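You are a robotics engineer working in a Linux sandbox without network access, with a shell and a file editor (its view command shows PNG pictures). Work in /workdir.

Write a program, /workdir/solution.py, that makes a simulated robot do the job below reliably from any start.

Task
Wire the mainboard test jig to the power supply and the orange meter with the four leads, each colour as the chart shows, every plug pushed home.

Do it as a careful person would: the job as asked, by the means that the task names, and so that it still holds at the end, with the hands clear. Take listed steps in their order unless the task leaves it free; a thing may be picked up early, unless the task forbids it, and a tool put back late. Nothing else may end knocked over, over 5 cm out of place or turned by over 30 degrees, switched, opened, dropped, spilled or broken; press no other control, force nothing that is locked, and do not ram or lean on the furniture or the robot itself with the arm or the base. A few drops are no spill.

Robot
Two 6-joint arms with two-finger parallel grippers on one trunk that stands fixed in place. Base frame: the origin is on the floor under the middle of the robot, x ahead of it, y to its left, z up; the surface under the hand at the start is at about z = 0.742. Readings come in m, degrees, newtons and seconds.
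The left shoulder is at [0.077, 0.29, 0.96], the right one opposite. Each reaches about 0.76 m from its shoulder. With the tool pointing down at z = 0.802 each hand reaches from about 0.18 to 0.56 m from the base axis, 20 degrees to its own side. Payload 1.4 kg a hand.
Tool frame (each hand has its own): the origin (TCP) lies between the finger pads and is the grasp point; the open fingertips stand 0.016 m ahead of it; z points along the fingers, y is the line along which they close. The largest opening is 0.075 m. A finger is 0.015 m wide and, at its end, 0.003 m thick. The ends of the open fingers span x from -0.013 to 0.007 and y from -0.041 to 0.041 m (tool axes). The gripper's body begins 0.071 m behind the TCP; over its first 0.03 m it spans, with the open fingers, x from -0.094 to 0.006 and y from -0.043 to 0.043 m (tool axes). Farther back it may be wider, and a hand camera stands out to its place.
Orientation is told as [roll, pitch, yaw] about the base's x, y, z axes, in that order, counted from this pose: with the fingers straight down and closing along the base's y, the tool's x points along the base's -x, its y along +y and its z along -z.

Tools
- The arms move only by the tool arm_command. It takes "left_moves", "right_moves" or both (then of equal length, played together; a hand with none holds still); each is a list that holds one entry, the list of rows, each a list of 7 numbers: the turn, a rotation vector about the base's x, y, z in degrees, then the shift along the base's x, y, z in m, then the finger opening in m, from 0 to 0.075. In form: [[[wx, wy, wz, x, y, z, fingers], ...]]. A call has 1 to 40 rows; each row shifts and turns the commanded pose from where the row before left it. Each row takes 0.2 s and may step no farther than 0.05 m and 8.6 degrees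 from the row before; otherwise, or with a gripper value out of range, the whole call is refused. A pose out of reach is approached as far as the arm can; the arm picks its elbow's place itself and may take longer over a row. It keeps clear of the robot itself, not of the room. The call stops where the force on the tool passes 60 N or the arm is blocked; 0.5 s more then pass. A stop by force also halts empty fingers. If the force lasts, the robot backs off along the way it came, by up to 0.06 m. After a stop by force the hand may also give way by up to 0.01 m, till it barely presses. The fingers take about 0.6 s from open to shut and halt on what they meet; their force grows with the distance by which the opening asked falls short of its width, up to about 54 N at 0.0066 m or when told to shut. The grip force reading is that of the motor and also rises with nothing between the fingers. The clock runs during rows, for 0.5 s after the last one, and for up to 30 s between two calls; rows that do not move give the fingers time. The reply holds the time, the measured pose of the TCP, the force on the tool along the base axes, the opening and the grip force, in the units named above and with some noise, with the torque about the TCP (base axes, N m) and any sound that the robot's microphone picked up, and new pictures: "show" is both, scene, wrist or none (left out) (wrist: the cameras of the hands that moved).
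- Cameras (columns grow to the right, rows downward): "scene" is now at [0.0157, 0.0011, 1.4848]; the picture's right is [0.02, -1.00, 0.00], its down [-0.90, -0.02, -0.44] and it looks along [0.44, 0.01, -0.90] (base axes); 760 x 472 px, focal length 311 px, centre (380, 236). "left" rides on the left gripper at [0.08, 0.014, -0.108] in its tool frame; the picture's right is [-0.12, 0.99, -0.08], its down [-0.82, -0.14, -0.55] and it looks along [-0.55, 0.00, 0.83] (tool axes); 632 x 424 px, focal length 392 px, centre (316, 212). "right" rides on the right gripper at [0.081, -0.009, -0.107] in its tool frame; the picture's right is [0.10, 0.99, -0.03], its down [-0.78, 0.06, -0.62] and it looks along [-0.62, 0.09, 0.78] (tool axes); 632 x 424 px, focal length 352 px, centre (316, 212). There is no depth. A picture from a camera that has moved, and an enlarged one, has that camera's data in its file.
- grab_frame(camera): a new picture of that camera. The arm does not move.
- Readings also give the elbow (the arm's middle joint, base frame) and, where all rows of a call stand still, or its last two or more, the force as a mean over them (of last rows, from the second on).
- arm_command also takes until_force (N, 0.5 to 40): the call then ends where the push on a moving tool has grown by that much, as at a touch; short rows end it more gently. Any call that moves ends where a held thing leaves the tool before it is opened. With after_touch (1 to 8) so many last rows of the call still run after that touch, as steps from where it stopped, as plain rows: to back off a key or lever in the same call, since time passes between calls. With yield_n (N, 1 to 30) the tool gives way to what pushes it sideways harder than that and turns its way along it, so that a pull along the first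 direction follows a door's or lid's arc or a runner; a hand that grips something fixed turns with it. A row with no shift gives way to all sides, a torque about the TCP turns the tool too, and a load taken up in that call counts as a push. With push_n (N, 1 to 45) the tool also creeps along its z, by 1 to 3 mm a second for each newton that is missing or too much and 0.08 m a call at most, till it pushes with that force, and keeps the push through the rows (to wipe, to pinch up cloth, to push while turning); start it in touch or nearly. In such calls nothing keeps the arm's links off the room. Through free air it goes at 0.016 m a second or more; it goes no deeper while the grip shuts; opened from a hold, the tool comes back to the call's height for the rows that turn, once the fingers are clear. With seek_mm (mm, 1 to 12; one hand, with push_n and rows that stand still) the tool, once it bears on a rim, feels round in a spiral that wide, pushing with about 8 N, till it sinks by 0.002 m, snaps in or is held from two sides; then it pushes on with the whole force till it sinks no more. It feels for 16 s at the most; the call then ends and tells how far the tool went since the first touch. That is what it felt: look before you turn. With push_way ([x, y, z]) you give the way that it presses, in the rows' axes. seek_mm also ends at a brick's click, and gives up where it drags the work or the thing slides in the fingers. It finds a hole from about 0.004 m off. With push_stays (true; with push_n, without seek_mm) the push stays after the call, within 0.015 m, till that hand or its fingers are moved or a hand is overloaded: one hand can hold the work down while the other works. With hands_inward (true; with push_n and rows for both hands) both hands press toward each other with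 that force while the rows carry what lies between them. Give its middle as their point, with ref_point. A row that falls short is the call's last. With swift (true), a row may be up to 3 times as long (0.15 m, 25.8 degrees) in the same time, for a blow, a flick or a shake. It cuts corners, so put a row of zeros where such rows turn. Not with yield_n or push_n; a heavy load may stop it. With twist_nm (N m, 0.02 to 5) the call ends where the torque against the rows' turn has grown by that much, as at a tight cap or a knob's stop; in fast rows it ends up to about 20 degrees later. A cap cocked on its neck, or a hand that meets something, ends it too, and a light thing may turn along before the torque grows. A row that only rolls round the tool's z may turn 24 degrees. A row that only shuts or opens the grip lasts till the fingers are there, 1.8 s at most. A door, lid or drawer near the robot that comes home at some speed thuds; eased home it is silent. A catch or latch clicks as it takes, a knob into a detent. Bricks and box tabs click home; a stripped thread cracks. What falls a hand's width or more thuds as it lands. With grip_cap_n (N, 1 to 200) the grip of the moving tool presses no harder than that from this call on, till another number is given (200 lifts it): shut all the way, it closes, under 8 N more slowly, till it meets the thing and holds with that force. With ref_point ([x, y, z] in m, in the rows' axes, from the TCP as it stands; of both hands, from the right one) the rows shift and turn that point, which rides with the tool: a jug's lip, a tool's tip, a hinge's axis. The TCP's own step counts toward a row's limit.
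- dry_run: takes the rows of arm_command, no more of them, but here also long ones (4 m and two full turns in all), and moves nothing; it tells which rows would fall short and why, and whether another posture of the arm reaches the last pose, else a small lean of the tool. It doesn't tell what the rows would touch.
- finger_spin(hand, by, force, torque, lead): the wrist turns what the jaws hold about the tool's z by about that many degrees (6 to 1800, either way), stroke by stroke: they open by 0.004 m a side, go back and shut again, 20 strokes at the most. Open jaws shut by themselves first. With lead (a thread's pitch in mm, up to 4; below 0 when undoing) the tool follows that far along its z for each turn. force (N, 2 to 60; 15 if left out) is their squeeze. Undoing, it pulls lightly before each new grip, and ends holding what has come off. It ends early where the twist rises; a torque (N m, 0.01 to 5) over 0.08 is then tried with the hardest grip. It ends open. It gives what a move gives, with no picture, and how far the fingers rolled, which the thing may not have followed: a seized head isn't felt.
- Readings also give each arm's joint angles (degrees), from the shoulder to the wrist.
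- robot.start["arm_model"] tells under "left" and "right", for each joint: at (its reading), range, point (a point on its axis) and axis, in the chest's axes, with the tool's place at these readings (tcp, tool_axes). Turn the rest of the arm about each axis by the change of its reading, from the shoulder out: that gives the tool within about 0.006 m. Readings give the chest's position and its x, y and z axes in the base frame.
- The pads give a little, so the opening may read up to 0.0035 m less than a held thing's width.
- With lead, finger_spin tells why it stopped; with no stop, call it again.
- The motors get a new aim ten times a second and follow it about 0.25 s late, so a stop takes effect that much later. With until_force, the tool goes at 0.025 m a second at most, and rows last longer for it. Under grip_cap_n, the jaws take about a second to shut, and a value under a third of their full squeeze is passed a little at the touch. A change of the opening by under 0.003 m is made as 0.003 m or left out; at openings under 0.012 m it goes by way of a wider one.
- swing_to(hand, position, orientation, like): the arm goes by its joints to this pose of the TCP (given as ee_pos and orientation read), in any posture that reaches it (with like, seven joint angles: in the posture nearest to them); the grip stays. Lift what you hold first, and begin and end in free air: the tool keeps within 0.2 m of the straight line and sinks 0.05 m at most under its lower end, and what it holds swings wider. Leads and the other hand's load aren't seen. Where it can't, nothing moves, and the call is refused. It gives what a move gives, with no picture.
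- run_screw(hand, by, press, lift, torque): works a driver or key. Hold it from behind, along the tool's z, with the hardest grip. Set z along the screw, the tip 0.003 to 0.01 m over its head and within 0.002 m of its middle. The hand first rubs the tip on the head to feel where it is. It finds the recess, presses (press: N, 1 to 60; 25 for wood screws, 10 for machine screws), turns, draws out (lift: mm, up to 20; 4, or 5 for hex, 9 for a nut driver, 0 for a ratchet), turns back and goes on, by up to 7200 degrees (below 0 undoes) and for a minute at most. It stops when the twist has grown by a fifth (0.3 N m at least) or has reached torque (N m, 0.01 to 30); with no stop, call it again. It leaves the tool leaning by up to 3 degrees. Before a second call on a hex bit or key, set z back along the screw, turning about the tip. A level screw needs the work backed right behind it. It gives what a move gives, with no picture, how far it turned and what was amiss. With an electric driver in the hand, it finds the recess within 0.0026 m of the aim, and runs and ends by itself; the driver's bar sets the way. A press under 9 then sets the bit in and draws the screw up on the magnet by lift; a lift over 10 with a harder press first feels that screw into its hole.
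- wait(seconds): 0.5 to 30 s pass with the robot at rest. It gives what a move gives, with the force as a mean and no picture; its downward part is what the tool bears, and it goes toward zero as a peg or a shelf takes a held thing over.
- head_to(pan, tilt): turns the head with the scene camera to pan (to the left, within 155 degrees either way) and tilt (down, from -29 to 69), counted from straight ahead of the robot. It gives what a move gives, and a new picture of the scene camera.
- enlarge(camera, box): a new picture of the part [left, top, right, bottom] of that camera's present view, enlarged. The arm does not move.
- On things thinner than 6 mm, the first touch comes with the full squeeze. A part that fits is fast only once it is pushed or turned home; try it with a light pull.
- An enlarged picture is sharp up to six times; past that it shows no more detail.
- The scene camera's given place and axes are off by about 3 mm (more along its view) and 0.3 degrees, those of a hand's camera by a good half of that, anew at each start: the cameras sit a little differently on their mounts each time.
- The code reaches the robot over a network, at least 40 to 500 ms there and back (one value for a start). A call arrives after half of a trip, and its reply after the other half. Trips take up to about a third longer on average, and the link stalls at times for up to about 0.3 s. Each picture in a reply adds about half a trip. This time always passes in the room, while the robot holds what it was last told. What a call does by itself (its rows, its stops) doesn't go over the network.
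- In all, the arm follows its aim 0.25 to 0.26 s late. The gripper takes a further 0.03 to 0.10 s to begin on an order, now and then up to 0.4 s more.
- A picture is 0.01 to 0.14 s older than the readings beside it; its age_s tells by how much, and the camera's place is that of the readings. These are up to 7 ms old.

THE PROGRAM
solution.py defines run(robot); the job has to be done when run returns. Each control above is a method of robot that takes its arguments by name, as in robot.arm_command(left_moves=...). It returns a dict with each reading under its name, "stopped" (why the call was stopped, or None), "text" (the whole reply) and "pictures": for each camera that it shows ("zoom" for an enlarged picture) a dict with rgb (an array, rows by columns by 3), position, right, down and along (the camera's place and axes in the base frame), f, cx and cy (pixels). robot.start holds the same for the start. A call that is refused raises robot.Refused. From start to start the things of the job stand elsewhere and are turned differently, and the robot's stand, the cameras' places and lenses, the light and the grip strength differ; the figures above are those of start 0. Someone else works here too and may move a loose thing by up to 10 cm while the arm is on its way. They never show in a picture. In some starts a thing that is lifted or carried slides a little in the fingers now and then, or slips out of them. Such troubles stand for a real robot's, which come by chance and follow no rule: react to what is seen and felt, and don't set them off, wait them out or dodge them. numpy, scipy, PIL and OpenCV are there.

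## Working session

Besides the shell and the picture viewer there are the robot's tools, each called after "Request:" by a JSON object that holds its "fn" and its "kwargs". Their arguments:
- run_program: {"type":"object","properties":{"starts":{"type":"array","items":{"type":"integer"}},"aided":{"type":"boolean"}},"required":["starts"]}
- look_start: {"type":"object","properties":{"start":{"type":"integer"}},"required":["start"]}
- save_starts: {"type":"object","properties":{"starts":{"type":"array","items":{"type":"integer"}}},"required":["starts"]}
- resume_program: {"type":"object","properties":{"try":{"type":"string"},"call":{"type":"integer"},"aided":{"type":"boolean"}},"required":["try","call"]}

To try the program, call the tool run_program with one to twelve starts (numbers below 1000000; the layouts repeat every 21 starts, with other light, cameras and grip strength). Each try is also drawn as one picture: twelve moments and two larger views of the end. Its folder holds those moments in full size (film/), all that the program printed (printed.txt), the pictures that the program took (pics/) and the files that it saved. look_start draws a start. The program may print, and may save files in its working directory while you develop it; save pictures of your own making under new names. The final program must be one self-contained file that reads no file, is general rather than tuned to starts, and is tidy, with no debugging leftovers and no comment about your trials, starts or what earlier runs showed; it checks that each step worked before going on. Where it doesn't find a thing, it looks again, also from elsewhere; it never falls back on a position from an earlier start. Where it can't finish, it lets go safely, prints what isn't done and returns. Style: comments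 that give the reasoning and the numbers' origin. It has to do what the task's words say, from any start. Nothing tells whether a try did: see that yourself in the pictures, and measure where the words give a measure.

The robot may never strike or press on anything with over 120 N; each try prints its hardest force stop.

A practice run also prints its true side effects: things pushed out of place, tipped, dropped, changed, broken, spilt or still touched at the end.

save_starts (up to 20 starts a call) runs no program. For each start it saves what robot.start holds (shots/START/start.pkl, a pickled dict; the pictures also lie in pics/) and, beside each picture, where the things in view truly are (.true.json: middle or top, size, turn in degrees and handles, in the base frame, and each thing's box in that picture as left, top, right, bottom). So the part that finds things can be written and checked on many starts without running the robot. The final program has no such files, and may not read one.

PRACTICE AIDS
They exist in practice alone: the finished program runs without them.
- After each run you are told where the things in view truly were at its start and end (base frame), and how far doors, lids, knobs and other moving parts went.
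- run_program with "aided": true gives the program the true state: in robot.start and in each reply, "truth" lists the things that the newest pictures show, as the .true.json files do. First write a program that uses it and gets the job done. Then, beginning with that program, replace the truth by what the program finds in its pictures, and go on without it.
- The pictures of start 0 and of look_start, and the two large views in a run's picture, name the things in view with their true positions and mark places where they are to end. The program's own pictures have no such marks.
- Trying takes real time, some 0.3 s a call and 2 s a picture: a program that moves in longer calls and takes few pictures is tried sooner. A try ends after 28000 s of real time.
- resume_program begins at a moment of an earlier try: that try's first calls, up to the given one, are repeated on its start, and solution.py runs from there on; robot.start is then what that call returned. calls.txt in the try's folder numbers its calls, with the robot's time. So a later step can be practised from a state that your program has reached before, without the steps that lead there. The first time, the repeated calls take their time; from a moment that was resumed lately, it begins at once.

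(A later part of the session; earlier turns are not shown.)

```bash
cd /workdir && cat src/a_geom.py src/b_kin.py src/c_arm.py
```

```text
"""Wire the test jig to the power supply and the meter with four banana leads.

Lengths are in metres, forces in newtons and angles in radians unless a name says otherwise.
"""
import itertools
from collections import namedtuple

import cv2
import numpy as np
from scipy import ndimage, sparse
from scipy.optimize import least_squares, minimize
from scipy.sparse.csgraph import dijkstra
from scipy.spatial.transform import Rotation

DEG = np.pi / 180
MM = 0.001
UP = np.array([0.0, 0.0, 1.0])


class Failed(Exception):
    """A step did not work; the message says which."""


# ---------------------------------------------------------------- geometry

def norm(v):
    return np.linalg.norm(v, axis=-1)


def unit(v):
    return np.asarray(v, float) / norm(v)[..., None]


def heading(azimuth):
    return np.stack([np.cos(azimuth), np.sin(azimuth), 0 * azimuth], -1)


def azimuth_of(v):
    return np.arctan2(v[..., 1], v[..., 0])


def wrapped(angle):
    return (angle + np.pi) % (2 * np.pi) - np.pi


def turn(axis, angle=1.0):
    """Rotation matrices about one axis; `angle` may be an array."""
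    vectors = np.multiply.outer(angle, np.asarray(axis, float))
    return Rotation.from_rotvec(vectors.reshape(-1, 3)).as_matrix().reshape(vectors.shape + (3,))


def rotation_vector(matrix):
    return Rotation.from_matrix(matrix).as_rotvec()


def apply(matrix, v):
    return np.einsum('...ij,...j->...i', matrix, v)


def grid(*ranges):
    """Every combination of the given values, as one flat array for each range."""
    return [values.ravel() for values in np.meshgrid(*ranges, indexing='ij')]


class Frame:
    """An origin and three axes (the columns of `axes`)."""

    def __init__(self, origin, axes):
        self.origin, self.axes = np.asarray(origin, float), np.asarray(axes, float)

    @classmethod
    def level(cls, origin, azimuth):
        return cls(origin, turn(UP, azimuth))

    def world(self, local):
        return self.origin + np.asarray(local) @ self.axes.T

    def local(self, world):
        return (np.asarray(world) - self.origin) @ self.axes

    def moved(self, shift):
        return Frame(self.origin + shift, self.axes)

    def inverse(self):
        return Frame(self.local(np.zeros(3)), self.axes.T)

    def __matmul__(self, inner):
        return Frame(self.world(inner.origin), self.axes @ inner.axes)


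class Box:
    """The space between two corners in a frame."""

    def __init__(self, frame, low, high):
        self.frame, self.low, self.high = frame, np.asarray(low, float), np.asarray(high, float)

    def distance(self, points):
        beyond = np.abs(self.frame.local(points) - (self.low + self.high) / 2) - (self.high - self.low) / 2
        return norm(np.maximum(beyond, 0)) + np.minimum(beyond.max(-1), 0)

    def corners(self):
        return self.frame.world(list(itertools.product(*zip(self.low, self.high))))


class Patch:
    """A pixel grid on a frame's x-y plane: columns run along x, rows against y."""

    def __init__(self, frame, x_range, y_range, pitch):
        self.frame, self.pitch = frame, pitch
        self.corner = np.array([x_range[0], y_range[1]])
        self.shape = (int(np.ptp(y_range) / pitch) + 1, int(np.ptp(x_range) / pitch) + 1)

    def world(self, pixels):
        flat = self.corner + np.asarray(pixels) * [self.pitch, -self.pitch]
        return self.frame.origin + flat @ self.frame.axes[:, :2].T

    def pixel(self, points):
        return (self.frame.local(points)[..., :2] - self.corner) / [self.pitch, -self.pitch]

    def points(self):
        return self.world(np.stack(np.meshgrid(np.arange(self.shape[1]), np.arange(self.shape[0])), -1))


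def sample(image, pixels, outside=0.0):
    """Values of a one-channel image at (column, row) places."""
    return ndimage.map_coordinates(image, [pixels[..., 1], pixels[..., 0]], order=1, cval=outside)


class View:
    """A picture and the pinhole camera that took it."""

    def __init__(self, picture):
        self.rgb, self.focal = np.asarray(picture['rgb'], np.uint8), picture['f']
        # The camera data count from a pixel's corner, arrays from its middle.
        self.centre = np.array([picture['cx'], picture['cy']]) - 0.5
        self.frame = Frame(picture['position'], np.transpose([picture[k] for k in ('right', 'down', 'along')]))

    def pixel(self, points):
        local = self.frame.local(points)
        return self.centre + self.focal * local[..., :2] / np.maximum(local[..., 2:], 1e-4)

    def ray(self, pixels):
        flat = (np.asarray(pixels) - self.centre) / self.focal
        return unit(flat @ self.frame.axes[:, :2].T + self.frame.axes[:, 2])

    def inset(self, pixels):
        """How far the pixels lie inside the picture's border."""
        return np.minimum(pixels, np.array(self.rgb.shape[1::-1]) - 1 - pixels).min(-1)


def pierce(origin, rays, plane):
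    """Where rays from `origin` meet the x-y plane of the frame `plane`."""
    normal = plane.axes[:, 2]
    return origin + rays * (((plane.origin - origin) @ normal) / (rays @ normal))[..., None]


def rectify(views, patch):
    """The patch seen square on, each pixel from the sharpest view that shows it; black where none does."""
    points = patch.points()
    image, best = np.zeros(patch.shape + (3,), np.uint8), np.zeros(patch.shape)
    for view in views:
        pixels = view.pixel(points).astype(np.float32)
        inset = view.inset(pixels)
        rank = np.where(inset > 2, view.focal + inset, 0)
        better = rank > best
        image[better] = cv2.remap(view.rgb, pixels, None, cv2.INTER_LINEAR)[better]
        best = np.maximum(best, rank)
    return image


# ---------------------------------------------------------------- the arm's kinematics

# What separates the true arm from its readings, and how large each part may be expected to be:
# zero errors of the six joints (the wrist's are the "2 to 6 degrees" of the robot's data), shift
# and tilt of the arm's foot, give of joints 2 to 5 under gravity (rad per N m), and shift of the hand.
ERROR_MEAN = np.r_[np.zeros(11), 0.001, 0.0005, 0.007, 0.014, np.zeros(3)]
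ERROR_SPREAD = np.r_[[0.01] * 3, [0.05] * 3, [0.012] * 5, 0.0005, 0.001, 0.003, 0.005, [0.002] * 3]

Chain = namedtuple('Chain', 'joints axes tool tcp')


class Kinematics:
    """A yaw joint, three pitch joints, a wrist yaw and a roll; all angles are 0 with the arm straight up.

    The sizes and limits are taken from the robot's arm model. Every method takes stacks of poses."""

    def __init__(self, start, side):
        model = start['arm_model'][side]
        used = [0, 1, 3, 4, 5, 6]                   # the model's third joint is a rigid placeholder
        chest = Frame(start['chest position'], np.transpose(start['chest axes']))
        points = chest.world(model['point'])[used]
        tool = Frame(chest.world(model['tcp']), chest.axes @ np.transpose(model['tool_axes']))
        self.hand = -np.array([tool.local(points[5])[0], 0, tool.local(points[4])[2]])
        self.foot = np.r_[points[0, :2], points[1, 2]]
        self.shoulder = norm(points[1] - self.foot)
        links = np.diff([*points[1:4], tool.world(-self.hand)], axis=0)
        self.lengths = norm(links)
        pitches = np.arctan2(links @ unit(points[1] - self.foot), links[:, 2])
        offsets = np.diff(pitches, prepend=0) - np.radians(model['at'])[used][1:4]
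        self.limits = np.radians(model['range'])[used]
        self.limits[1:4] += wrapped(offsets)[:, None]
        self.limits[4] -= 90 * DEG                  # the wrist yaw reads 90 degrees when straight
        self.limits[0] = [-100 * DEG, 100 * DEG]    # the work lies in front of the robot
        self.limits[2, 0] = 12 * DEG                # keep off the singular, fully stretched elbow
        self.error = ERROR_MEAN.copy()

    def chain(self, q):
        """The arm as the motors read it."""
        q = np.asarray(q, float)
        out = heading(q[..., 0])
        across = np.cross(UP, out)
        pitches = np.cumsum(q[..., 1:4], -1)
        joints = [self.foot + 0 * out, self.foot + self.shoulder * out]
        for i, length in enumerate(self.lengths):
            pitch = pitches[..., i, None]
            joints.append(joints[-1] + length * (np.sin(pitch) * out + np.cos(pitch) * UP))
        wrist = turn(UP, q[..., 0]) @ turn([0, 1, 0], pitches[..., 2])
        tool = wrist @ turn([1, 0, 0], q[..., 4]) @ turn(UP, q[..., 5])
        axes = [UP + 0 * out, across, across, across, wrist[..., 0], tool[..., 2]]
        return Chain(np.stack(joints + joints[-1:], -2), np.stack(axes, -2), tool, joints[-1] + tool @ self.hand)

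    def angles(self, tool, tcp):
        """Inverse of `chain`. A pose out of reach gives a straight elbow, which is beyond its limit."""
        wrist = tcp - tool @ self.hand - self.foot
        yaw = azimuth_of(wrist)
        out = heading(yaw)
        pitch = np.arctan2((tool[..., 2] * out).sum(-1), tool[..., 2, 2])
        r = (wrist * out).sum(-1) - self.shoulder - self.lengths[2] * np.sin(pitch)
        h = wrist[..., 2] - self.lengths[2] * np.cos(pitch)
        upper, fore = self.lengths[:2]
        elbow = np.arccos(np.clip((r * r + h * h - upper ** 2 - fore ** 2) / (2 * upper * fore), -1, 1))
        lift = np.arctan2(r, h) - np.arctan2(fore * np.sin(elbow), upper + fore * np.cos(elbow))
        rest = np.swapaxes(turn(UP, yaw) @ turn([0, 1, 0], pitch), -1, -2) @ tool
        return np.stack([yaw, lift, elbow, wrapped(pitch - lift - elbow),
                         np.arctan2(-rest[..., 1, 2], rest[..., 2, 2]),
                         np.arctan2(-rest[..., 0, 1], rest[..., 0, 0])], -1)

    def deviation(self, q, error):
        """True joint angles less the read ones. The masses are rough: the fitted give absorbs their scale."""
        joints, axes, tool, tcp = self.chain(q)
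        masses = [(1.2, joints[..., 1:3, :].mean(-2)), (1.0, joints[..., 2:4, :].mean(-2)),
                  (0.45, joints[..., 3:5, :].mean(-2)), (1.1, tcp + tool @ [-0.035, 0, -0.105])]
        deviation = error[:6] + np.zeros(np.shape(q))
        for j in range(1, 5):
            moment = sum(9.8 * mass * np.cross(UP, centre - joints[..., j, :]) for mass, centre in masses[j - 1:])
            deviation[..., j] += error[10 + j] * (moment * axes[..., j, :]).sum(-1)
        return deviation

    def pose(self, q, error=None):
        """The true tool axes and TCP at the read angles q."""
        error = self.error if error is None else error
        _, _, tool, tcp = self.chain(q + self.deviation(q, error))
        tilt = turn([error[9], error[10], 0])
        return tilt @ tool, self.foot + error[6:9] + (tcp + tool @ error[15:] - self.foot) @ tilt.T

    def solve(self, tool, tcp):
        """Inverse of `pose`."""
        tilt = turn([self.error[9], self.error[10], 0])
        shape = np.broadcast_shapes(np.shape(tool)[:-2], np.shape(tcp)[:-1])
        q = true = self.angles(np.broadcast_to(tilt.T @ tool, shape + (3, 3)),
                               self.foot + (tcp - tool @ self.error[15:] - self.foot - self.error[6:9]) @ tilt)
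        for _ in range(3):
            q = true - self.deviation(q, self.error)
        return q

    def slack(self, q, spare=0):
        """How far the nearest joint is from its limit, beyond what it should have to spare."""
        return (np.minimum(q - self.limits[:, 0], self.limits[:, 1] - q) - spare).min(-1)


# ---------------------------------------------------------------- moving an arm

class Link:
    """The robot, with its latest readings kept and the snaps that it has heard counted."""

    def __init__(self, robot):
        self.robot, self.readings, self.snaps = robot, robot.start, 0

    def call(self, control, **arguments):
        try:
            reply = getattr(self.robot, control)(**arguments)
        except self.robot.Refused as refusal:
            raise Failed(f'{control} was refused: {refusal}') from refusal
        if 'left_ee_pos' in reply:
            self.readings = reply
        self.snaps += 'snap' in str(reply.get('heard'))
        return reply

    def enlarge(self, camera, whole, points, focal):
        """The camera's view `whole`, and as many enlarged views of that focal length as it takes to show the points."""
        size = np.array(whole.rgb.shape[1::-1])
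        span = np.round(size / np.clip(focal / whole.focal, 1, 6))
        pixels = np.clip(whole.pixel(points).reshape(-1, 2), 0, size)
        counts = np.ceil(np.ptp(pixels, axis=0) / (0.95 * span) + 1e-6)
        views = [whole]
        for index in itertools.product(*map(np.arange, counts)):
            middle = (pixels.min(0) + pixels.max(0)) / 2 + (index - (counts - 1) / 2) * 0.95 * span
            if np.any(np.all(np.abs(pixels - middle) < span / 2, axis=1)):
                corner = np.clip(np.round(middle - span / 2), 0, size - span)
                reply = self.call('enlarge', camera=camera, box=[int(v) for v in np.r_[corner, corner + span]])
                views.append(View(reply['pictures']['zoom']))
        return views


class Arm(Kinematics):
    """One arm with its gripper and camera."""

    # Folded up above its own shoulder, where it neither hides the bench nor meets a wall.
    PARK = np.array([0, -28, 60, 88, 0, 0]) * DEG
    WIDEST = 0.075
    # N m per rad by which a joint is held back from its aim, from the force readings under a push.
    STIFFNESS = np.array([230, 230, 230, 14, 14, 11])

    def __init__(self, link, side):
        super().__init__(link.robot.start, side)
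        self.link, self.side = link, side
        self.aim, self.bias, self.opening = self.q, np.zeros(6), self.WIDEST
        self.mount = self.read_frame().inverse() @ View(link.robot.start['pictures'][side]).frame

    def read(self, name):
        return self.link.readings[f'{self.side}_{name}']

    def read_frame(self):
        axes = Rotation.from_euler('xyz', self.read('orientation'), degrees=True).as_matrix()
        return Frame(self.read('ee_pos'), axes @ np.diag([-1.0, 1.0, -1.0]))

    @property
    def q(self):
        """The joint angles, worked out from the pose reading, which is finer than their own."""
        frame = self.read_frame()
        return self.angles(frame.axes, frame.origin)

    def frame(self):
        """Where the tool truly is."""
        tool, tcp = self.pose(self.q)
        return Frame(tcp, tool)

    def look(self, points=None, focal=0):
        """The hand camera's view, and enlarged ones of any given points, each with the camera's true place."""
        views = [View(self.link.call('grab_frame', camera=self.side)['pictures'][self.side])]
        camera = views[0].frame = self.frame() @ self.mount
        if points is not None:
            views = self.link.enlarge(self.side, views[0], points, focal)
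        for view in views:
            view.frame = camera
        return views

    def rows(self, path):
        """Rows that lead through the joint angles in `path`, kept under the 0.05 m and 8.6 degrees a row may take."""
        rows = []
        for a, b in zip(path[:-1], path[1:]):
            for count in itertools.count(1):
                _, _, tool, tcp = self.chain(np.linspace(a, b, count + 1))
                turns = np.degrees(rotation_vector(tool[1:] @ np.swapaxes(tool[:-1], 1, 2)))
                shifts = np.diff(tcp, axis=0)
                if norm(turns).max() < 7 and norm(shifts).max() < 0.04:
                    break
            rows += np.c_[turns, shifts, np.full(count, self.opening)].tolist()
        return rows

    def play(self, path):
        """Lead the motors' aim through `path`, and let it stand there for a row."""
        rows = self.rows([self.aim, *path, path[-1]])
        self.aim = path[-1]
        for first in range(0, len(rows), 40):
            reply = self.link.call('arm_command', **{self.side + '_moves': [rows[first:first + 40]]})
            if reply['stopped'] or 'out of reach' in reply['text']:
                self.aim = self.q
                raise Failed(f"the {self.side} arm was stopped: {reply['stopped'] or 'out of reach'}")

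    def move(self, path):
        """A move through free air. It counts from where the arm is, so that no error builds up in the aim."""
        self.aim = self.q
        self.play(path)

    def reach(self, frame):
        return self.solve(frame.axes, frame.origin)

    def approach(self, frames):
        """Step through poses on a line and learn the bias of the aim that makes up for sag and friction on it."""
        self.bias = self.aim - self.q
        for frame in frames:
            self.press([frame])
            if norm(self.read('wrist_force')) > 30:     # twice what friction makes of the reading
                raise Failed(f'the {self.side} hand met something')
            self.bias = self.bias + 0.7 * (self.reach(frame) - self.q)      # not all of it: part of the miss is chance

    def spring(self, q, force, at):
        """The joints are springs: this far they must be aimed beyond q to press with `force` at the tool's point `at`."""
        joints, axes, tool, tcp = self.chain(q)
        return np.cross(axes, tcp + tool @ at - joints) @ force / self.STIFFNESS

    def press(self, frames, force=np.zeros(3), at=np.zeros(3)):
        """After `approach`, lead the tool through poses while it presses with that force."""
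        self.play([q + self.bias + self.spring(q, force, at) for q in map(self.reach, frames)])

    def grip(self, opening):
        self.opening = opening
        self.play([self.aim])
        return self.read('grip_width')
```

```bash
cd /workdir && cat src/d_see.py src/e_bench.py
```

```text
# ---------------------------------------------------------------- finding things in pictures

# Colours of the leads, as multiples of the grey mat's red, green and blue.
LEAD_COLOURS = {'red': (1.3, 0.38, 0.35), 'black': (0.31, 0.3, 0.3),
                'blue': (0.38, 0.68, 1.35), 'yellow': (1.5, 1.25, 0.24)}

Ring = namedtuple('Ring', 'point score colour')


def disc(diameter):
    return cv2.getStructuringElement(cv2.MORPH_ELLIPSE, (int(diameter) | 1,) * 2)


def opened(mask, diameter):
    return cv2.morphologyEx(np.uint8(mask), cv2.MORPH_OPEN, disc(diameter)) > 0


def grown(mask, diameter):
    return cv2.dilate(np.uint8(mask), disc(diameter)) > 0


def largest_part(mask):
    labels, count = ndimage.label(mask)
    return labels == 1 + np.argmax(np.bincount(labels.ravel())[1:]) if count else mask


def pixels_of(mask):
    return np.argwhere(mask)[:, ::-1]


def peaks(score, least, spacing):
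    """Local maxima of a score image as (column, row), the highest first."""
    score = np.float32(score)
    found = pixels_of((score > least) & (score == cv2.dilate(score, disc(2 * spacing))))
    return found[np.argsort(-score[found[:, 1], found[:, 0]])]


def colour_name(rgb):
    """The nearest printed colour; black, grey and white are all 'plain'."""
    if np.ptp(rgb) < 0.3 * (max(rgb) + 20):
        return 'plain'
    hue = cv2.cvtColor(np.float32([[rgb]]), cv2.COLOR_RGB2HSV)[0, 0, 0]
    hues = {'red': 0, 'yellow': 48, 'green': 135, 'blue': 220}
    return min(hues, key=lambda name: abs(wrapped((hue - hues[name]) * DEG)))


def find_rings(views, patch, radius):
    """Sockets and printed rings: places where the colour depends mostly on the distance from the middle."""
    image = np.float32(rectify(views, patch))
    reach = round(1.2 * radius / patch.pitch)
    distance = np.hypot(*np.mgrid[-reach - 1:reach + 2, -reach - 1:reach + 2])
    circles = np.maximum(1 - np.abs(distance - np.arange(reach + 1)[:, None, None]), 0)
    circles /= circles.sum()

    def power(kernel):
        return (cv2.filter2D(image, -1, kernel) ** 2).sum(-1) / kernel.sum()

    flat = power(circles.sum(0))
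    variance = cv2.filter2D((image ** 2).sum(-1), -1, circles.sum(0)) - flat
    score = (sum(power(circle) for circle in circles) - flat) / (variance + 60)     # 60: the cameras' grain
    rings = []
    for pixel in peaks(score, 0.35, reach)[:80]:
        before, after = sample(score, pixel - np.eye(2)), sample(score, pixel + np.eye(2))
        top = score[pixel[1], pixel[0]]
        middle = pixel + (after - before) / (2 * (2 * top - before - after) + 1e-9)     # the parabola's vertex
        band = middle + 0.76 * radius / patch.pitch * heading(np.arange(16) * np.pi / 8)[:, :2]
        rgb = [np.median(sample(image[..., channel], band)) for channel in range(3)]
        rings.append(Ring(patch.world(middle), top, colour_name(rgb)))
    return rings


def find_row(rings, offsets, colours, rightward):
    """The rings, from left to right, that stand in a row with about these offsets and have these colours."""
    points, rows = np.array([ring.point for ring in rings]), []
    for first, last in itertools.permutations(points, 2):
        if (last - first) @ rightward > 0 and abs(norm(last - first) / np.ptp(offsets) - 1) < 0.12:
            expected = first + np.outer((offsets - offsets[0]) / np.ptp(offsets), last - first)
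            misses = norm(expected[:, None] - points)
            row = [rings[i] for i in misses.argmin(1)]
            if misses.min(1).max() < 3 * MM and sorted(ring.colour for ring in row) == sorted(colours):
                rows.append(row)
    return max(rows, key=lambda row: sum(ring.score for ring in row), default=None)


def misfit(image, colour, darkest, brightest):
    """Each pixel's distance from a colour that may be lit more or less brightly."""
    colour = np.float32(colour)
    shade = np.clip((image * colour).sum(-1) / ((colour ** 2).sum(-1) + 1e-6), darkest, brightest)
    return norm(image - shade[..., None] * colour)


def lead_maps(image, mat):
    """For each lead colour, how surely (0 to 1) each pixel has it rather than another's or the background's."""
    small = cv2.medianBlur(cv2.resize(image, None, fx=0.25, fy=0.25, interpolation=cv2.INTER_AREA), 15)
    background = np.float32(cv2.resize(small, image.shape[1::-1]) / mat)
    image = np.float32(cv2.GaussianBlur(image, (0, 0), 0.6) / mat)
    misfits = {name: misfit(image, colour, 0.5, 1.3) for name, colour in LEAD_COLOURS.items()}
    misfits['background'] = np.minimum(misfit(image, background, 0.7, 1.1), misfit(image, (1, 1, 1), 0.75, 2))
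    maps = {}
    for name in LEAD_COLOURS:
        others = np.min([value for other, value in misfits.items() if other != name], axis=0)
        maps[name] = np.clip(0.5 + (others - misfits[name] - 0.04) / (others + misfits[name] + 0.04), 0, 1)
    return maps


def beyond_polygon(places, corners):
    """About how far each place lies outside a convex polygon; negative inside."""
    normals = unit((np.roll(corners, 1, axis=0) - corners)[:, ::-1] * [1, -1])
    normals *= np.where((normals * (corners - corners.mean(0))).sum(1) < 0, -1, 1)[:, None]
    return (places @ normals.T - (corners * normals).sum(1)).max(1)


def outline_weights(places, outside, blur):
    """Weights that take the mean just inside an outline less the mean just outside it."""
    weights = -outside * np.exp(-0.5 * (outside / blur) ** 2)
    weights /= np.where(weights > 0, weights[weights > 0].sum(), -weights[weights < 0].sum())
    return places[np.abs(outside) < 3 * blur], weights[np.abs(outside) < 3 * blur]


def fit_shape(image, patch, shape, points, azimuths):
    """The level pose near the given candidates at which a shape's weighted samples of the image sum highest.

    `shape` gives sample places and weights for an azimuth. Returns the score, the place and the azimuth."""
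    def score(point, azimuth):
        places, weights = shape(azimuth)
        return sample(image, patch.pixel(point[..., None, :] + places @ turn(UP, azimuth)[:, :2].T)) @ weights

    scores = np.array([score(points, azimuth) for azimuth in azimuths])
    a, p = np.unravel_index(scores.argmax(), scores.shape)

    def pose(x):
        return points[p] + [x[0] * MM, x[1] * MM, 0], azimuths[a] + x[2] * 2 * DEG

    best = minimize(lambda x: -score(*pose(x)), np.zeros(3), method='Nelder-Mead',
                    options={'initial_simplex': np.eye(4, 3), 'xatol': 0.05})
    return -best.fun, *pose(best.x)


def trace(toll, start, end=None):
    """The pixels of the cheapest way through an image of tolls, on which a cable costs 1 and all else more.

    Without an end, the way leads to where it has gained the most by following the cable."""
    index = np.arange(toll.size).reshape(toll.shape)
    steps = [(index[:, :-1], index[:, 1:], 1), (index[:-1], index[1:], 1),
             (index[:-1, :-1], index[1:, 1:], 2 ** 0.5), (index[:-1, 1:], index[1:, :-1], 2 ** 0.5)]
    here, there, length = np.hstack([np.reshape(np.broadcast_arrays(*step), (3, -1)) for step in steps])
    here, there = here.astype(int), there.astype(int)
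    graph = sparse.csr_matrix((length * (toll.flat[here] + toll.flat[there]) / 2, (here, there)), (toll.size,) * 2)

    def node(pixel):
        return np.ravel_multi_index(np.int32(pixel[::-1] + 0.5), toll.shape, mode='clip')

    costs, previous = dijkstra(graph, directed=False, indices=node(start), return_predecessors=True)
    if end is None:
        gains = 4 * norm(pixels_of(toll > 0) - start) - costs
        way = [np.where(toll.ravel() < 2, gains, -np.inf).argmax()]
    else:
        way = [node(end)]
    while previous[way[-1]] >= 0:
        way.append(previous[way[-1]])
    return np.transpose(np.unravel_index(way[::-1], toll.shape))[:, ::-1]


# ---------------------------------------------------------------- the bench

# Sizes of the equipment, measured in rectified pictures. They all vary together by a few percent,
# so each is multiplied by the scale that the length of the jig's row of sockets gives.
JIG_SOCKETS, JIG_HEIGHT = np.array([-103, -44, 44, 103]) * MM, 28 * MM
METER_SOCKETS, METER_HEIGHT = np.array([-26, 0, 26]) * MM, 32 * MM
SUPPLY_SOCKETS, SUPPLY_SOCKET_HEIGHT = np.array([-35.1, 0, 35.1]) * MM, 33 * MM
SUPPLY_SIZE, SUPPLY_RIM = np.array([112, 145, 126]) * MM, 2 * MM       # the panel stands out of the blue case by its rim
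SUPPLY_PIVOT = np.array([0, 0.16, 0])       # what the supply turns about when its front is pushed aside
RING_RADIUS = 8.5 * MM
PLUG_WIDTH, PLUG_LENGTH, PIN_LENGTH, SLEEVE_LENGTH = 12 * MM, 29 * MM, 16 * MM, 10 * MM
LEAD_LENGTH = 0.465         # between the middles of its plugs; the one size that does not vary
ARCH_HEIGHT = 0.13          # how high a cable rises from a plug that stands in the jig or the meter

# The sockets from left to right, on the bench as on the chart.
SOCKET_NAMES = ['supply -', 'supply EARTH', 'supply +', 'jig 19 V', 'jig GND', 'jig REF', 'jig TEST',
                'meter A', 'meter COM', 'meter V']

BASE = Frame(np.zeros(3), np.eye(3))
BASE_PLATE = Box(BASE, [-0.1, -0.43, 0.75], [0.16, 0.43, 0.87])      # the robot's, on which both arms stand
MAT = Box(BASE, [-0.41, -0.25, -1], [0.41, -0.03, 1])       # its part in front of the devices, in the bench's frame

Socket = namedtuple('Socket', 'panel colour')       # the panel's origin is the hole, its z points out of it
# A plug that lies on the bench: the middle of its body, the heading of its pin, and how clearly it shows.
Plug = namedtuple('Plug', 'colour middle azimuth score')


class Bench:
    """What the scene camera has found.

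    `frame` lies on the bench top under the middle of the jig's sockets: x runs along them to the
    right, y toward the wall."""

    def __init__(self, link):
        self.link = link
        self.height = 0.742         # good to about 0.01 m; calibrating an arm measures it
        self.sockets, self.wired, self.plugs = {}, {}, []

    def photograph(self, points, focal=1150, pan=0):
        """Views that show the points; a focal length of 1150 px resolves 0.75 mm on the bench."""
        whole = View(self.link.call('head_to', pan=pan, tilt=58)['pictures']['scene'])
        return self.link.enlarge('scene', whole, points, focal)

    def find_fixtures(self, views):
        """Locate the jig and the meter in its cradle, both of which are screwed down, and the chart behind the jig."""
        ahead = Frame.level([0, 0, self.height + JIG_HEIGHT], -90 * DEG)
        rings = find_rings(views, Patch(ahead, (-0.6, 0.6), (0.2, 0.8), 0.8 * MM), RING_RADIUS)
        jig = find_row(rings, JIG_SOCKETS, ['red', 'plain', 'blue', 'yellow'], ahead.axes[:, 0])
        meter = find_row(rings, METER_SOCKETS, ['plain', 'plain', 'red'], ahead.axes[:, 0])
        if not (jig and meter):
            raise Failed('the sockets of the jig and the meter were not found')
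        self.eye = views[0].frame.origin
        row = jig[-1].point - jig[0].point
        self.scale = norm(row) / np.ptp(JIG_SOCKETS)
        for name, ring in zip(SOCKET_NAMES[3:], jig + meter):
            top = self.height + self.scale * (JIG_HEIGHT if 'jig' in name else METER_HEIGHT)
            point = pierce(self.eye, ring.point - self.eye, Frame.level(top * UP, 0))
            self.sockets[name] = Socket(Frame.level(point, azimuth_of(row)), ring.colour)
        middle = np.mean([self.sockets[name].panel.origin for name in SOCKET_NAMES[3:7]], axis=0)
        self.frame = Frame.level(np.r_[middle[:2], self.height], azimuth_of(row))
        # The chart, 0.42 m wide, leans against the wall by about 7 degrees.
        leaning = Frame(self.frame.world([0, 0.126, 0]), self.frame.axes @ turn([1, 0, 0], 82.5 * DEG))
        self.chart = Patch(leaning, (-0.21, 0.21), (0.05, 0.34), 0.7 * MM)

    def plane(self, height):
        return Frame(self.frame.world(height * UP), self.frame.axes)

    def read_chart(self, views):
        """The lead colour for each socket that gets one: the colour of the line below its ring on the chart."""
        rings = find_rings(views, self.chart, 9.5 * MM)
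        level = np.median([ring.point[2] for ring in rings[:len(SOCKET_NAMES)]] or [0])
        rings = [ring for ring in rings if abs(ring.point[2] - level) < 5 * MM and ring.score > 0.6]
        rings.sort(key=lambda ring: self.frame.local(ring.point)[0])
        if [ring.colour for ring in rings[3:]] != [self.sockets[name].colour for name in SOCKET_NAMES[3:]]:
            raise Failed("the chart's rings do not match the sockets")
        self.supply_colours = [ring.colour for ring in rings[:3]]
        image = cv2.medianBlur(rectify(views, self.chart), 3)
        paper = np.median(image)
        wiring = {}
        for name, ring in zip(SOCKET_NAMES, rings):
            column, row = np.round(self.chart.pixel(ring.point) + [0, 35 * MM / self.chart.pitch]).astype(int)
            colour = 'black' if image[row, column].max() < 0.45 * paper else colour_name(image[row, column] * 1.0)
            if colour in LEAD_COLOURS:
                wiring[name] = colour
        if sorted(wiring.values()) != sorted(2 * list(LEAD_COLOURS)):
            raise Failed('the chart does not show two ends for each lead')
        return wiring

    def find_supply(self, views):
        """Fit the outline of the supply's blue case. `supply` lies under the middle of its front panel, y into the case."""
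        width, depth, height = self.scale * SUPPLY_SIZE
        patch = Patch(self.plane(height / 2), (-0.6, 0.05), (-0.28, 0.26), MM)
        image = np.float32(cv2.GaussianBlur(rectify(views, patch), (0, 0), 1) / self.mat)
        # Hue is used because shade changes it little: 0 for the mat, 0.2 for the case, 0.55 for lead and mainboard.
        blueness = (image[..., 2] - image[..., 0]) / (image[..., 2] + image[..., 0] + 0.05)
        blueness[(blueness > 0.36) | (image[..., 0] > 0.8)] = 0
        case = largest_part(opened(blueness > 0.09, 21))
        if not case.any():
            raise Failed('the supply was not found')
        likeness = np.clip(2 * blueness / np.median(blueness[case]) - 0.5, 0, 1)
        corners = Box(BASE, [-width / 2, SUPPLY_RIM - depth / 2, -height / 2],
                      [width / 2, depth / 2 - SUPPLY_RIM, height / 2]).corners()
        top, walls = [1, 3, 7, 5], [[0, 1, 3, 2], [4, 5, 7, 6], [2, 3, 7, 6]]      # left, right and back

        def shape(azimuth):
            eye = Frame.level(middle, azimuth).local(self.eye)
            outline = pierce(eye, corners - eye, BASE)[:, :2]
            places = np.transpose(grid(*[np.arange(-0.16, 0.16, 0.7 * blur)] * 2))
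            outside = beyond_polygon(places, outline[top])
            for wall in walls:
                centre, beyond = corners[wall].mean(0), beyond_polygon(places, outline[wall])
                facing = unit(centre) @ unit(eye - centre)
                # Walls help the rough search only, and not at a grazing angle, where they mirror the room.
                if facing > 0.3 and blur > 5 * MM:
                    outside = np.minimum(outside, beyond)
                elif facing > 0:
                    outside[beyond < 0] = 1
            return outline_weights(places, outside, blur)

        middle = patch.world(pixels_of(case).mean(0))
        azimuths = azimuth_of(self.frame.axes[:, 0]) + np.arange(-100, 101, 5) * DEG
        for blur in (10 * MM, 5 * MM, 3 * MM):
            near = middle + np.transpose(grid(*[np.arange(-6, 7) * blur] * 2, [0]))
            score, middle, *azimuths = fit_shape(likeness, patch, shape, near, azimuths)
        if score < 0.5:
            raise Failed("the supply's outline was not found")
        self.place_supply(Frame.level(middle, azimuths[0]) @ Frame.level([0, -depth / 2, -height / 2], 0))

    def place_supply(self, frame):
        self.supply = frame
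        for name, offset, colour in zip(SOCKET_NAMES, SUPPLY_SOCKETS, self.supply_colours):
            hole = self.supply.world(self.scale * np.array([offset, 0, SUPPLY_SOCKET_HEIGHT]))
            self.sockets[name] = Socket(Frame(hole, self.supply.axes @ turn([1, 0, 0], 90 * DEG)), colour)

    def devices(self):
        """Boxes round the three devices, their knobs and the plugs that are in."""
        meter = Frame(np.r_[self.sockets['meter COM'].panel.origin[:2], self.height], self.frame.axes)
        width, depth, height = SUPPLY_SIZE / MM
        boxes = [(self.frame, [-150, -31, 0], [150, 100, JIG_HEIGHT / MM]),
                 (self.frame, [-110, 30, 0], [115, 104, 42]),                   # the mainboard
                 (self.frame, [-166, 30, 0], [166, 60, 6]),                     # the mounting tabs
                 (meter, [-47, -25, 0], [47, 130, METER_HEIGHT / MM]),
                 (meter, [-22, 28, 0], [22, 74, 48]),                           # the range dial
                 (meter, [-68, 40, 0], [68, 70, 6]),
                 (self.supply, [-width / 2, 0, 0], [width / 2, depth, height]),
                 (self.supply, [-34, -10, 66], [-18, 0, 81]),                   # the knobs
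                 (self.supply, [18, -10, 66], [34, 0, 81])]
        boxes += [(self.sockets[name].panel, [-7, -7, 0], [7, 7, 40]) for name in self.wired]
        return [Box(frame, np.multiply(low, self.scale * MM), np.multiply(high, self.scale * MM))
                for frame, low, high in boxes]

    def open_ground(self, patch, eye):
        """Mask of where the bench top is not hidden from `eye` by a device or the robot's base plate."""
        mask = np.uint8(np.abs(self.frame.local(patch.points())[..., 1] + 0.07) < 0.2)
        for box in self.devices() + [BASE_PLATE]:
            corners = box.corners()
            corners[:, 2] = np.minimum(corners[:, 2], eye[2] - 0.03)
            outline = patch.pixel(pierce(eye, corners - eye, patch.frame))
            cv2.fillConvexPoly(mask, cv2.convexHull(np.int32(np.round(outline))), 0)
        return mask

    def find_plugs(self, colour, likeness, patch, eye):
        """The plugs that show in one colour's map, the clearest first."""
        half_length, half_width, sleeve = self.scale * np.array([PLUG_LENGTH / 2, PLUG_WIDTH / 2, SLEEVE_LENGTH])
        places = np.transpose(grid(np.linspace(-1, 1, 41) * (half_length + sleeve), np.linspace(-13, 13, 23) * MM))
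        thickness = cv2.GaussianBlur(likeness, (0, 0), 5 * MM / patch.pitch)
        plugs = []
        for pixel in peaks(thickness, 0.45, 15 * MM / patch.pitch)[:12]:
            near = patch.world(pixel)

            def shape(azimuth):
                # Seen at a slant, the body's sides widen its outline.
                slant = np.abs(Frame.level(eye, azimuth).local(near)[:2]) / (eye[2] - near[2])
                body = (np.abs(places) - [half_length, half_width] - 0.6 * half_width * slant).max(1)
                tail = np.maximum(places[:, 0], np.abs(places[:, 1]) - half_width / 2)
                return outline_weights(places, np.minimum(body, tail), 2.5 * MM)

            around = near + np.transpose(grid(*[np.arange(-6, 7, 3) * MM] * 2, [0]))
            fits = [fit_shape(likeness, patch, shape, around, np.arange(0, 360, 10) * DEG)]
            fits.append(fit_shape(likeness, patch, shape, around, [fits[0][2] + np.pi]))
            score, middle, azimuth = max(fits, key=lambda fit: fit[0])
            plugs.append(Plug(colour, middle, azimuth, score))
        return [plug for plug in sorted(plugs, key=lambda plug: -plug.score) if plug.score > 0.6 and
                not any(other.score > plug.score and norm(other.middle - plug.middle) < 10 * MM for other in plugs)]

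    def ground(self):
        """The part of the bench where leads may lie, at the height of a lying plug's axis."""
        return Patch(self.plane(self.scale * PLUG_WIDTH / 2), (-0.54, 0.52), (-0.28, 0.14), 0.8 * MM)

    def survey(self, views):
        """Locate everything that is loose."""
        patch = self.ground()
        self.mat = np.median(rectify(views, Patch(self.frame, (-0.3, 0.3), (-0.2, -0.06), 3 * MM)), axis=(0, 1))
        self.find_supply(views)
        self.visible = self.open_ground(patch, self.eye)
        self.maps, self.plugs, self.unseen = {}, [], []
        for colour, likeness in lead_maps(rectify(views, patch), self.mat).items():
            self.maps[colour] = self.visible * likeness
            plugs = self.find_plugs(colour, self.maps[colour], patch, self.eye)
            bodies = patch.world(pixels_of(opened(likeness > 0.5, 6 * MM / patch.pitch)))
            for name in [name for name in self.wired if self.wired[name] == colour]:
                body = pierce(self.eye, self.sockets[name].panel.world(0.8 * PLUG_LENGTH * UP) - self.eye, patch.frame)
                if not np.any(norm(bodies - body) < 6 * MM):
                    self.unseen.append(name)
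                    if len(plugs) + len(self.anchors(colour)) > 2:      # it has come out, and lies on the bench
                        del self.wired[name]
            self.plugs += plugs[:2 - len(self.anchors(colour))]
        self.plugs += [self.hidden_plug(colour) for colour in self.maps
                       if len(self.anchors(colour)) < 2 and all(plug.colour != colour for plug in self.plugs)]

    def anchors(self, colour):
        """Where the lead's cable leaves those of its plugs that are in."""
        return [self.sockets[name].panel.world((PLUG_LENGTH + SLEEVE_LENGTH) * UP)
                for name in self.wired if self.wired[name] == colour]

    def follow(self, colour, start, end=None):
        """Points along a lead. Where its colour is missing, it rather runs under something than over bare ground."""
        patch = self.ground()
        cover = cv2.dilate(np.max([*self.maps.values(), 1.0 - self.visible], axis=0), disc(3))
        toll = 1 + 10 * (1 - cv2.GaussianBlur(self.maps[colour], (0, 0), 1)) ** 2 + 30 * (1 - cover)
        ends = [patch.pixel(pierce(self.eye, point - self.eye, patch.frame))
                for point in (start, end) if point is not None]
        return patch.world(ndimage.gaussian_filter1d(trace(toll, *ends) * 1.0, 6, axis=0, mode='nearest'))

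    def hidden_plug(self, colour):
        """A stand-in for a plug that does not show: where its cable is last seen."""
        seen = largest_part(opened(self.maps[colour] > 0.6, 3))
        if not seen.any():
            raise Failed(f'the {colour} lead was not found')
        course = self.follow(colour, self.follow(colour, self.ground().world(pixels_of(seen)[0]))[-1])
        for anchor in self.anchors(colour):
            course = course if norm(course[0] - anchor) > norm(course[-1] - anchor) else course[::-1]
        return Plug(colour, course[0], azimuth_of(course[0] - course[:30][-1]), 0)

    def course(self, plug):
        """Points along the cable, from this plug on."""
        others = [other.middle for other in self.plugs if other.colour == plug.colour and other is not plug]
        return self.follow(plug.colour, plug.middle, *others, *self.anchors(plug.colour))

    def uncovered(self, plug):
        """The points of the cable's course up to where it first runs under another lead."""
        course = self.course(plug)
        pixels = self.ground().pixel(course)
        covered = np.any([sample(self.maps[other], pixels) > 0.7 for other in self.maps if other != plug.colour], axis=0)
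        return course[:1 + np.argmax(np.r_[covered, True])]

    def slack(self, colour, points):
        """By how much the lead's loose plug could go beyond the points; the bends at its two ends take 0.055 m."""
        return np.min([LEAD_LENGTH - 0.055 - norm(points - anchor) for anchor in self.anchors(colour)] +
                      [np.ones(len(points))], axis=0)

    def crowding(self, colour, middles, azimuths, width):
        """The area (mm2) of cables and plugs where the fingers would land round things of that colour and width."""
        along, across = grid(np.arange(-22, 17, 2) * MM, np.arange(-18, 19, 2) * MM)
        offsets = np.c_[along, across, 0 * along] @ np.swapaxes(turn(UP, azimuths), -1, -2)
        pixels = self.ground().pixel(middles[..., None, :] + offsets)
        beside = np.abs(across) > width / 2 + 4 * MM
        return 4 * np.any([(sample(likeness, pixels) > 0.6) & (beside | (other != colour))
                           for other, likeness in self.maps.items()], axis=0).sum(-1)

    def free_ground(self, colour, points):
        """How far the points lie from the other leads and from where the mat ends or is hidden."""
        patch = self.ground()
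        free = self.visible & (MAT.distance(self.frame.local(patch.points())) < 0)
        for other, likeness in self.maps.items():
            free &= (likeness < 0.6) | (other == colour)
        return sample(ndimage.distance_transform_edt(free), patch.pixel(points)) * patch.pitch
```

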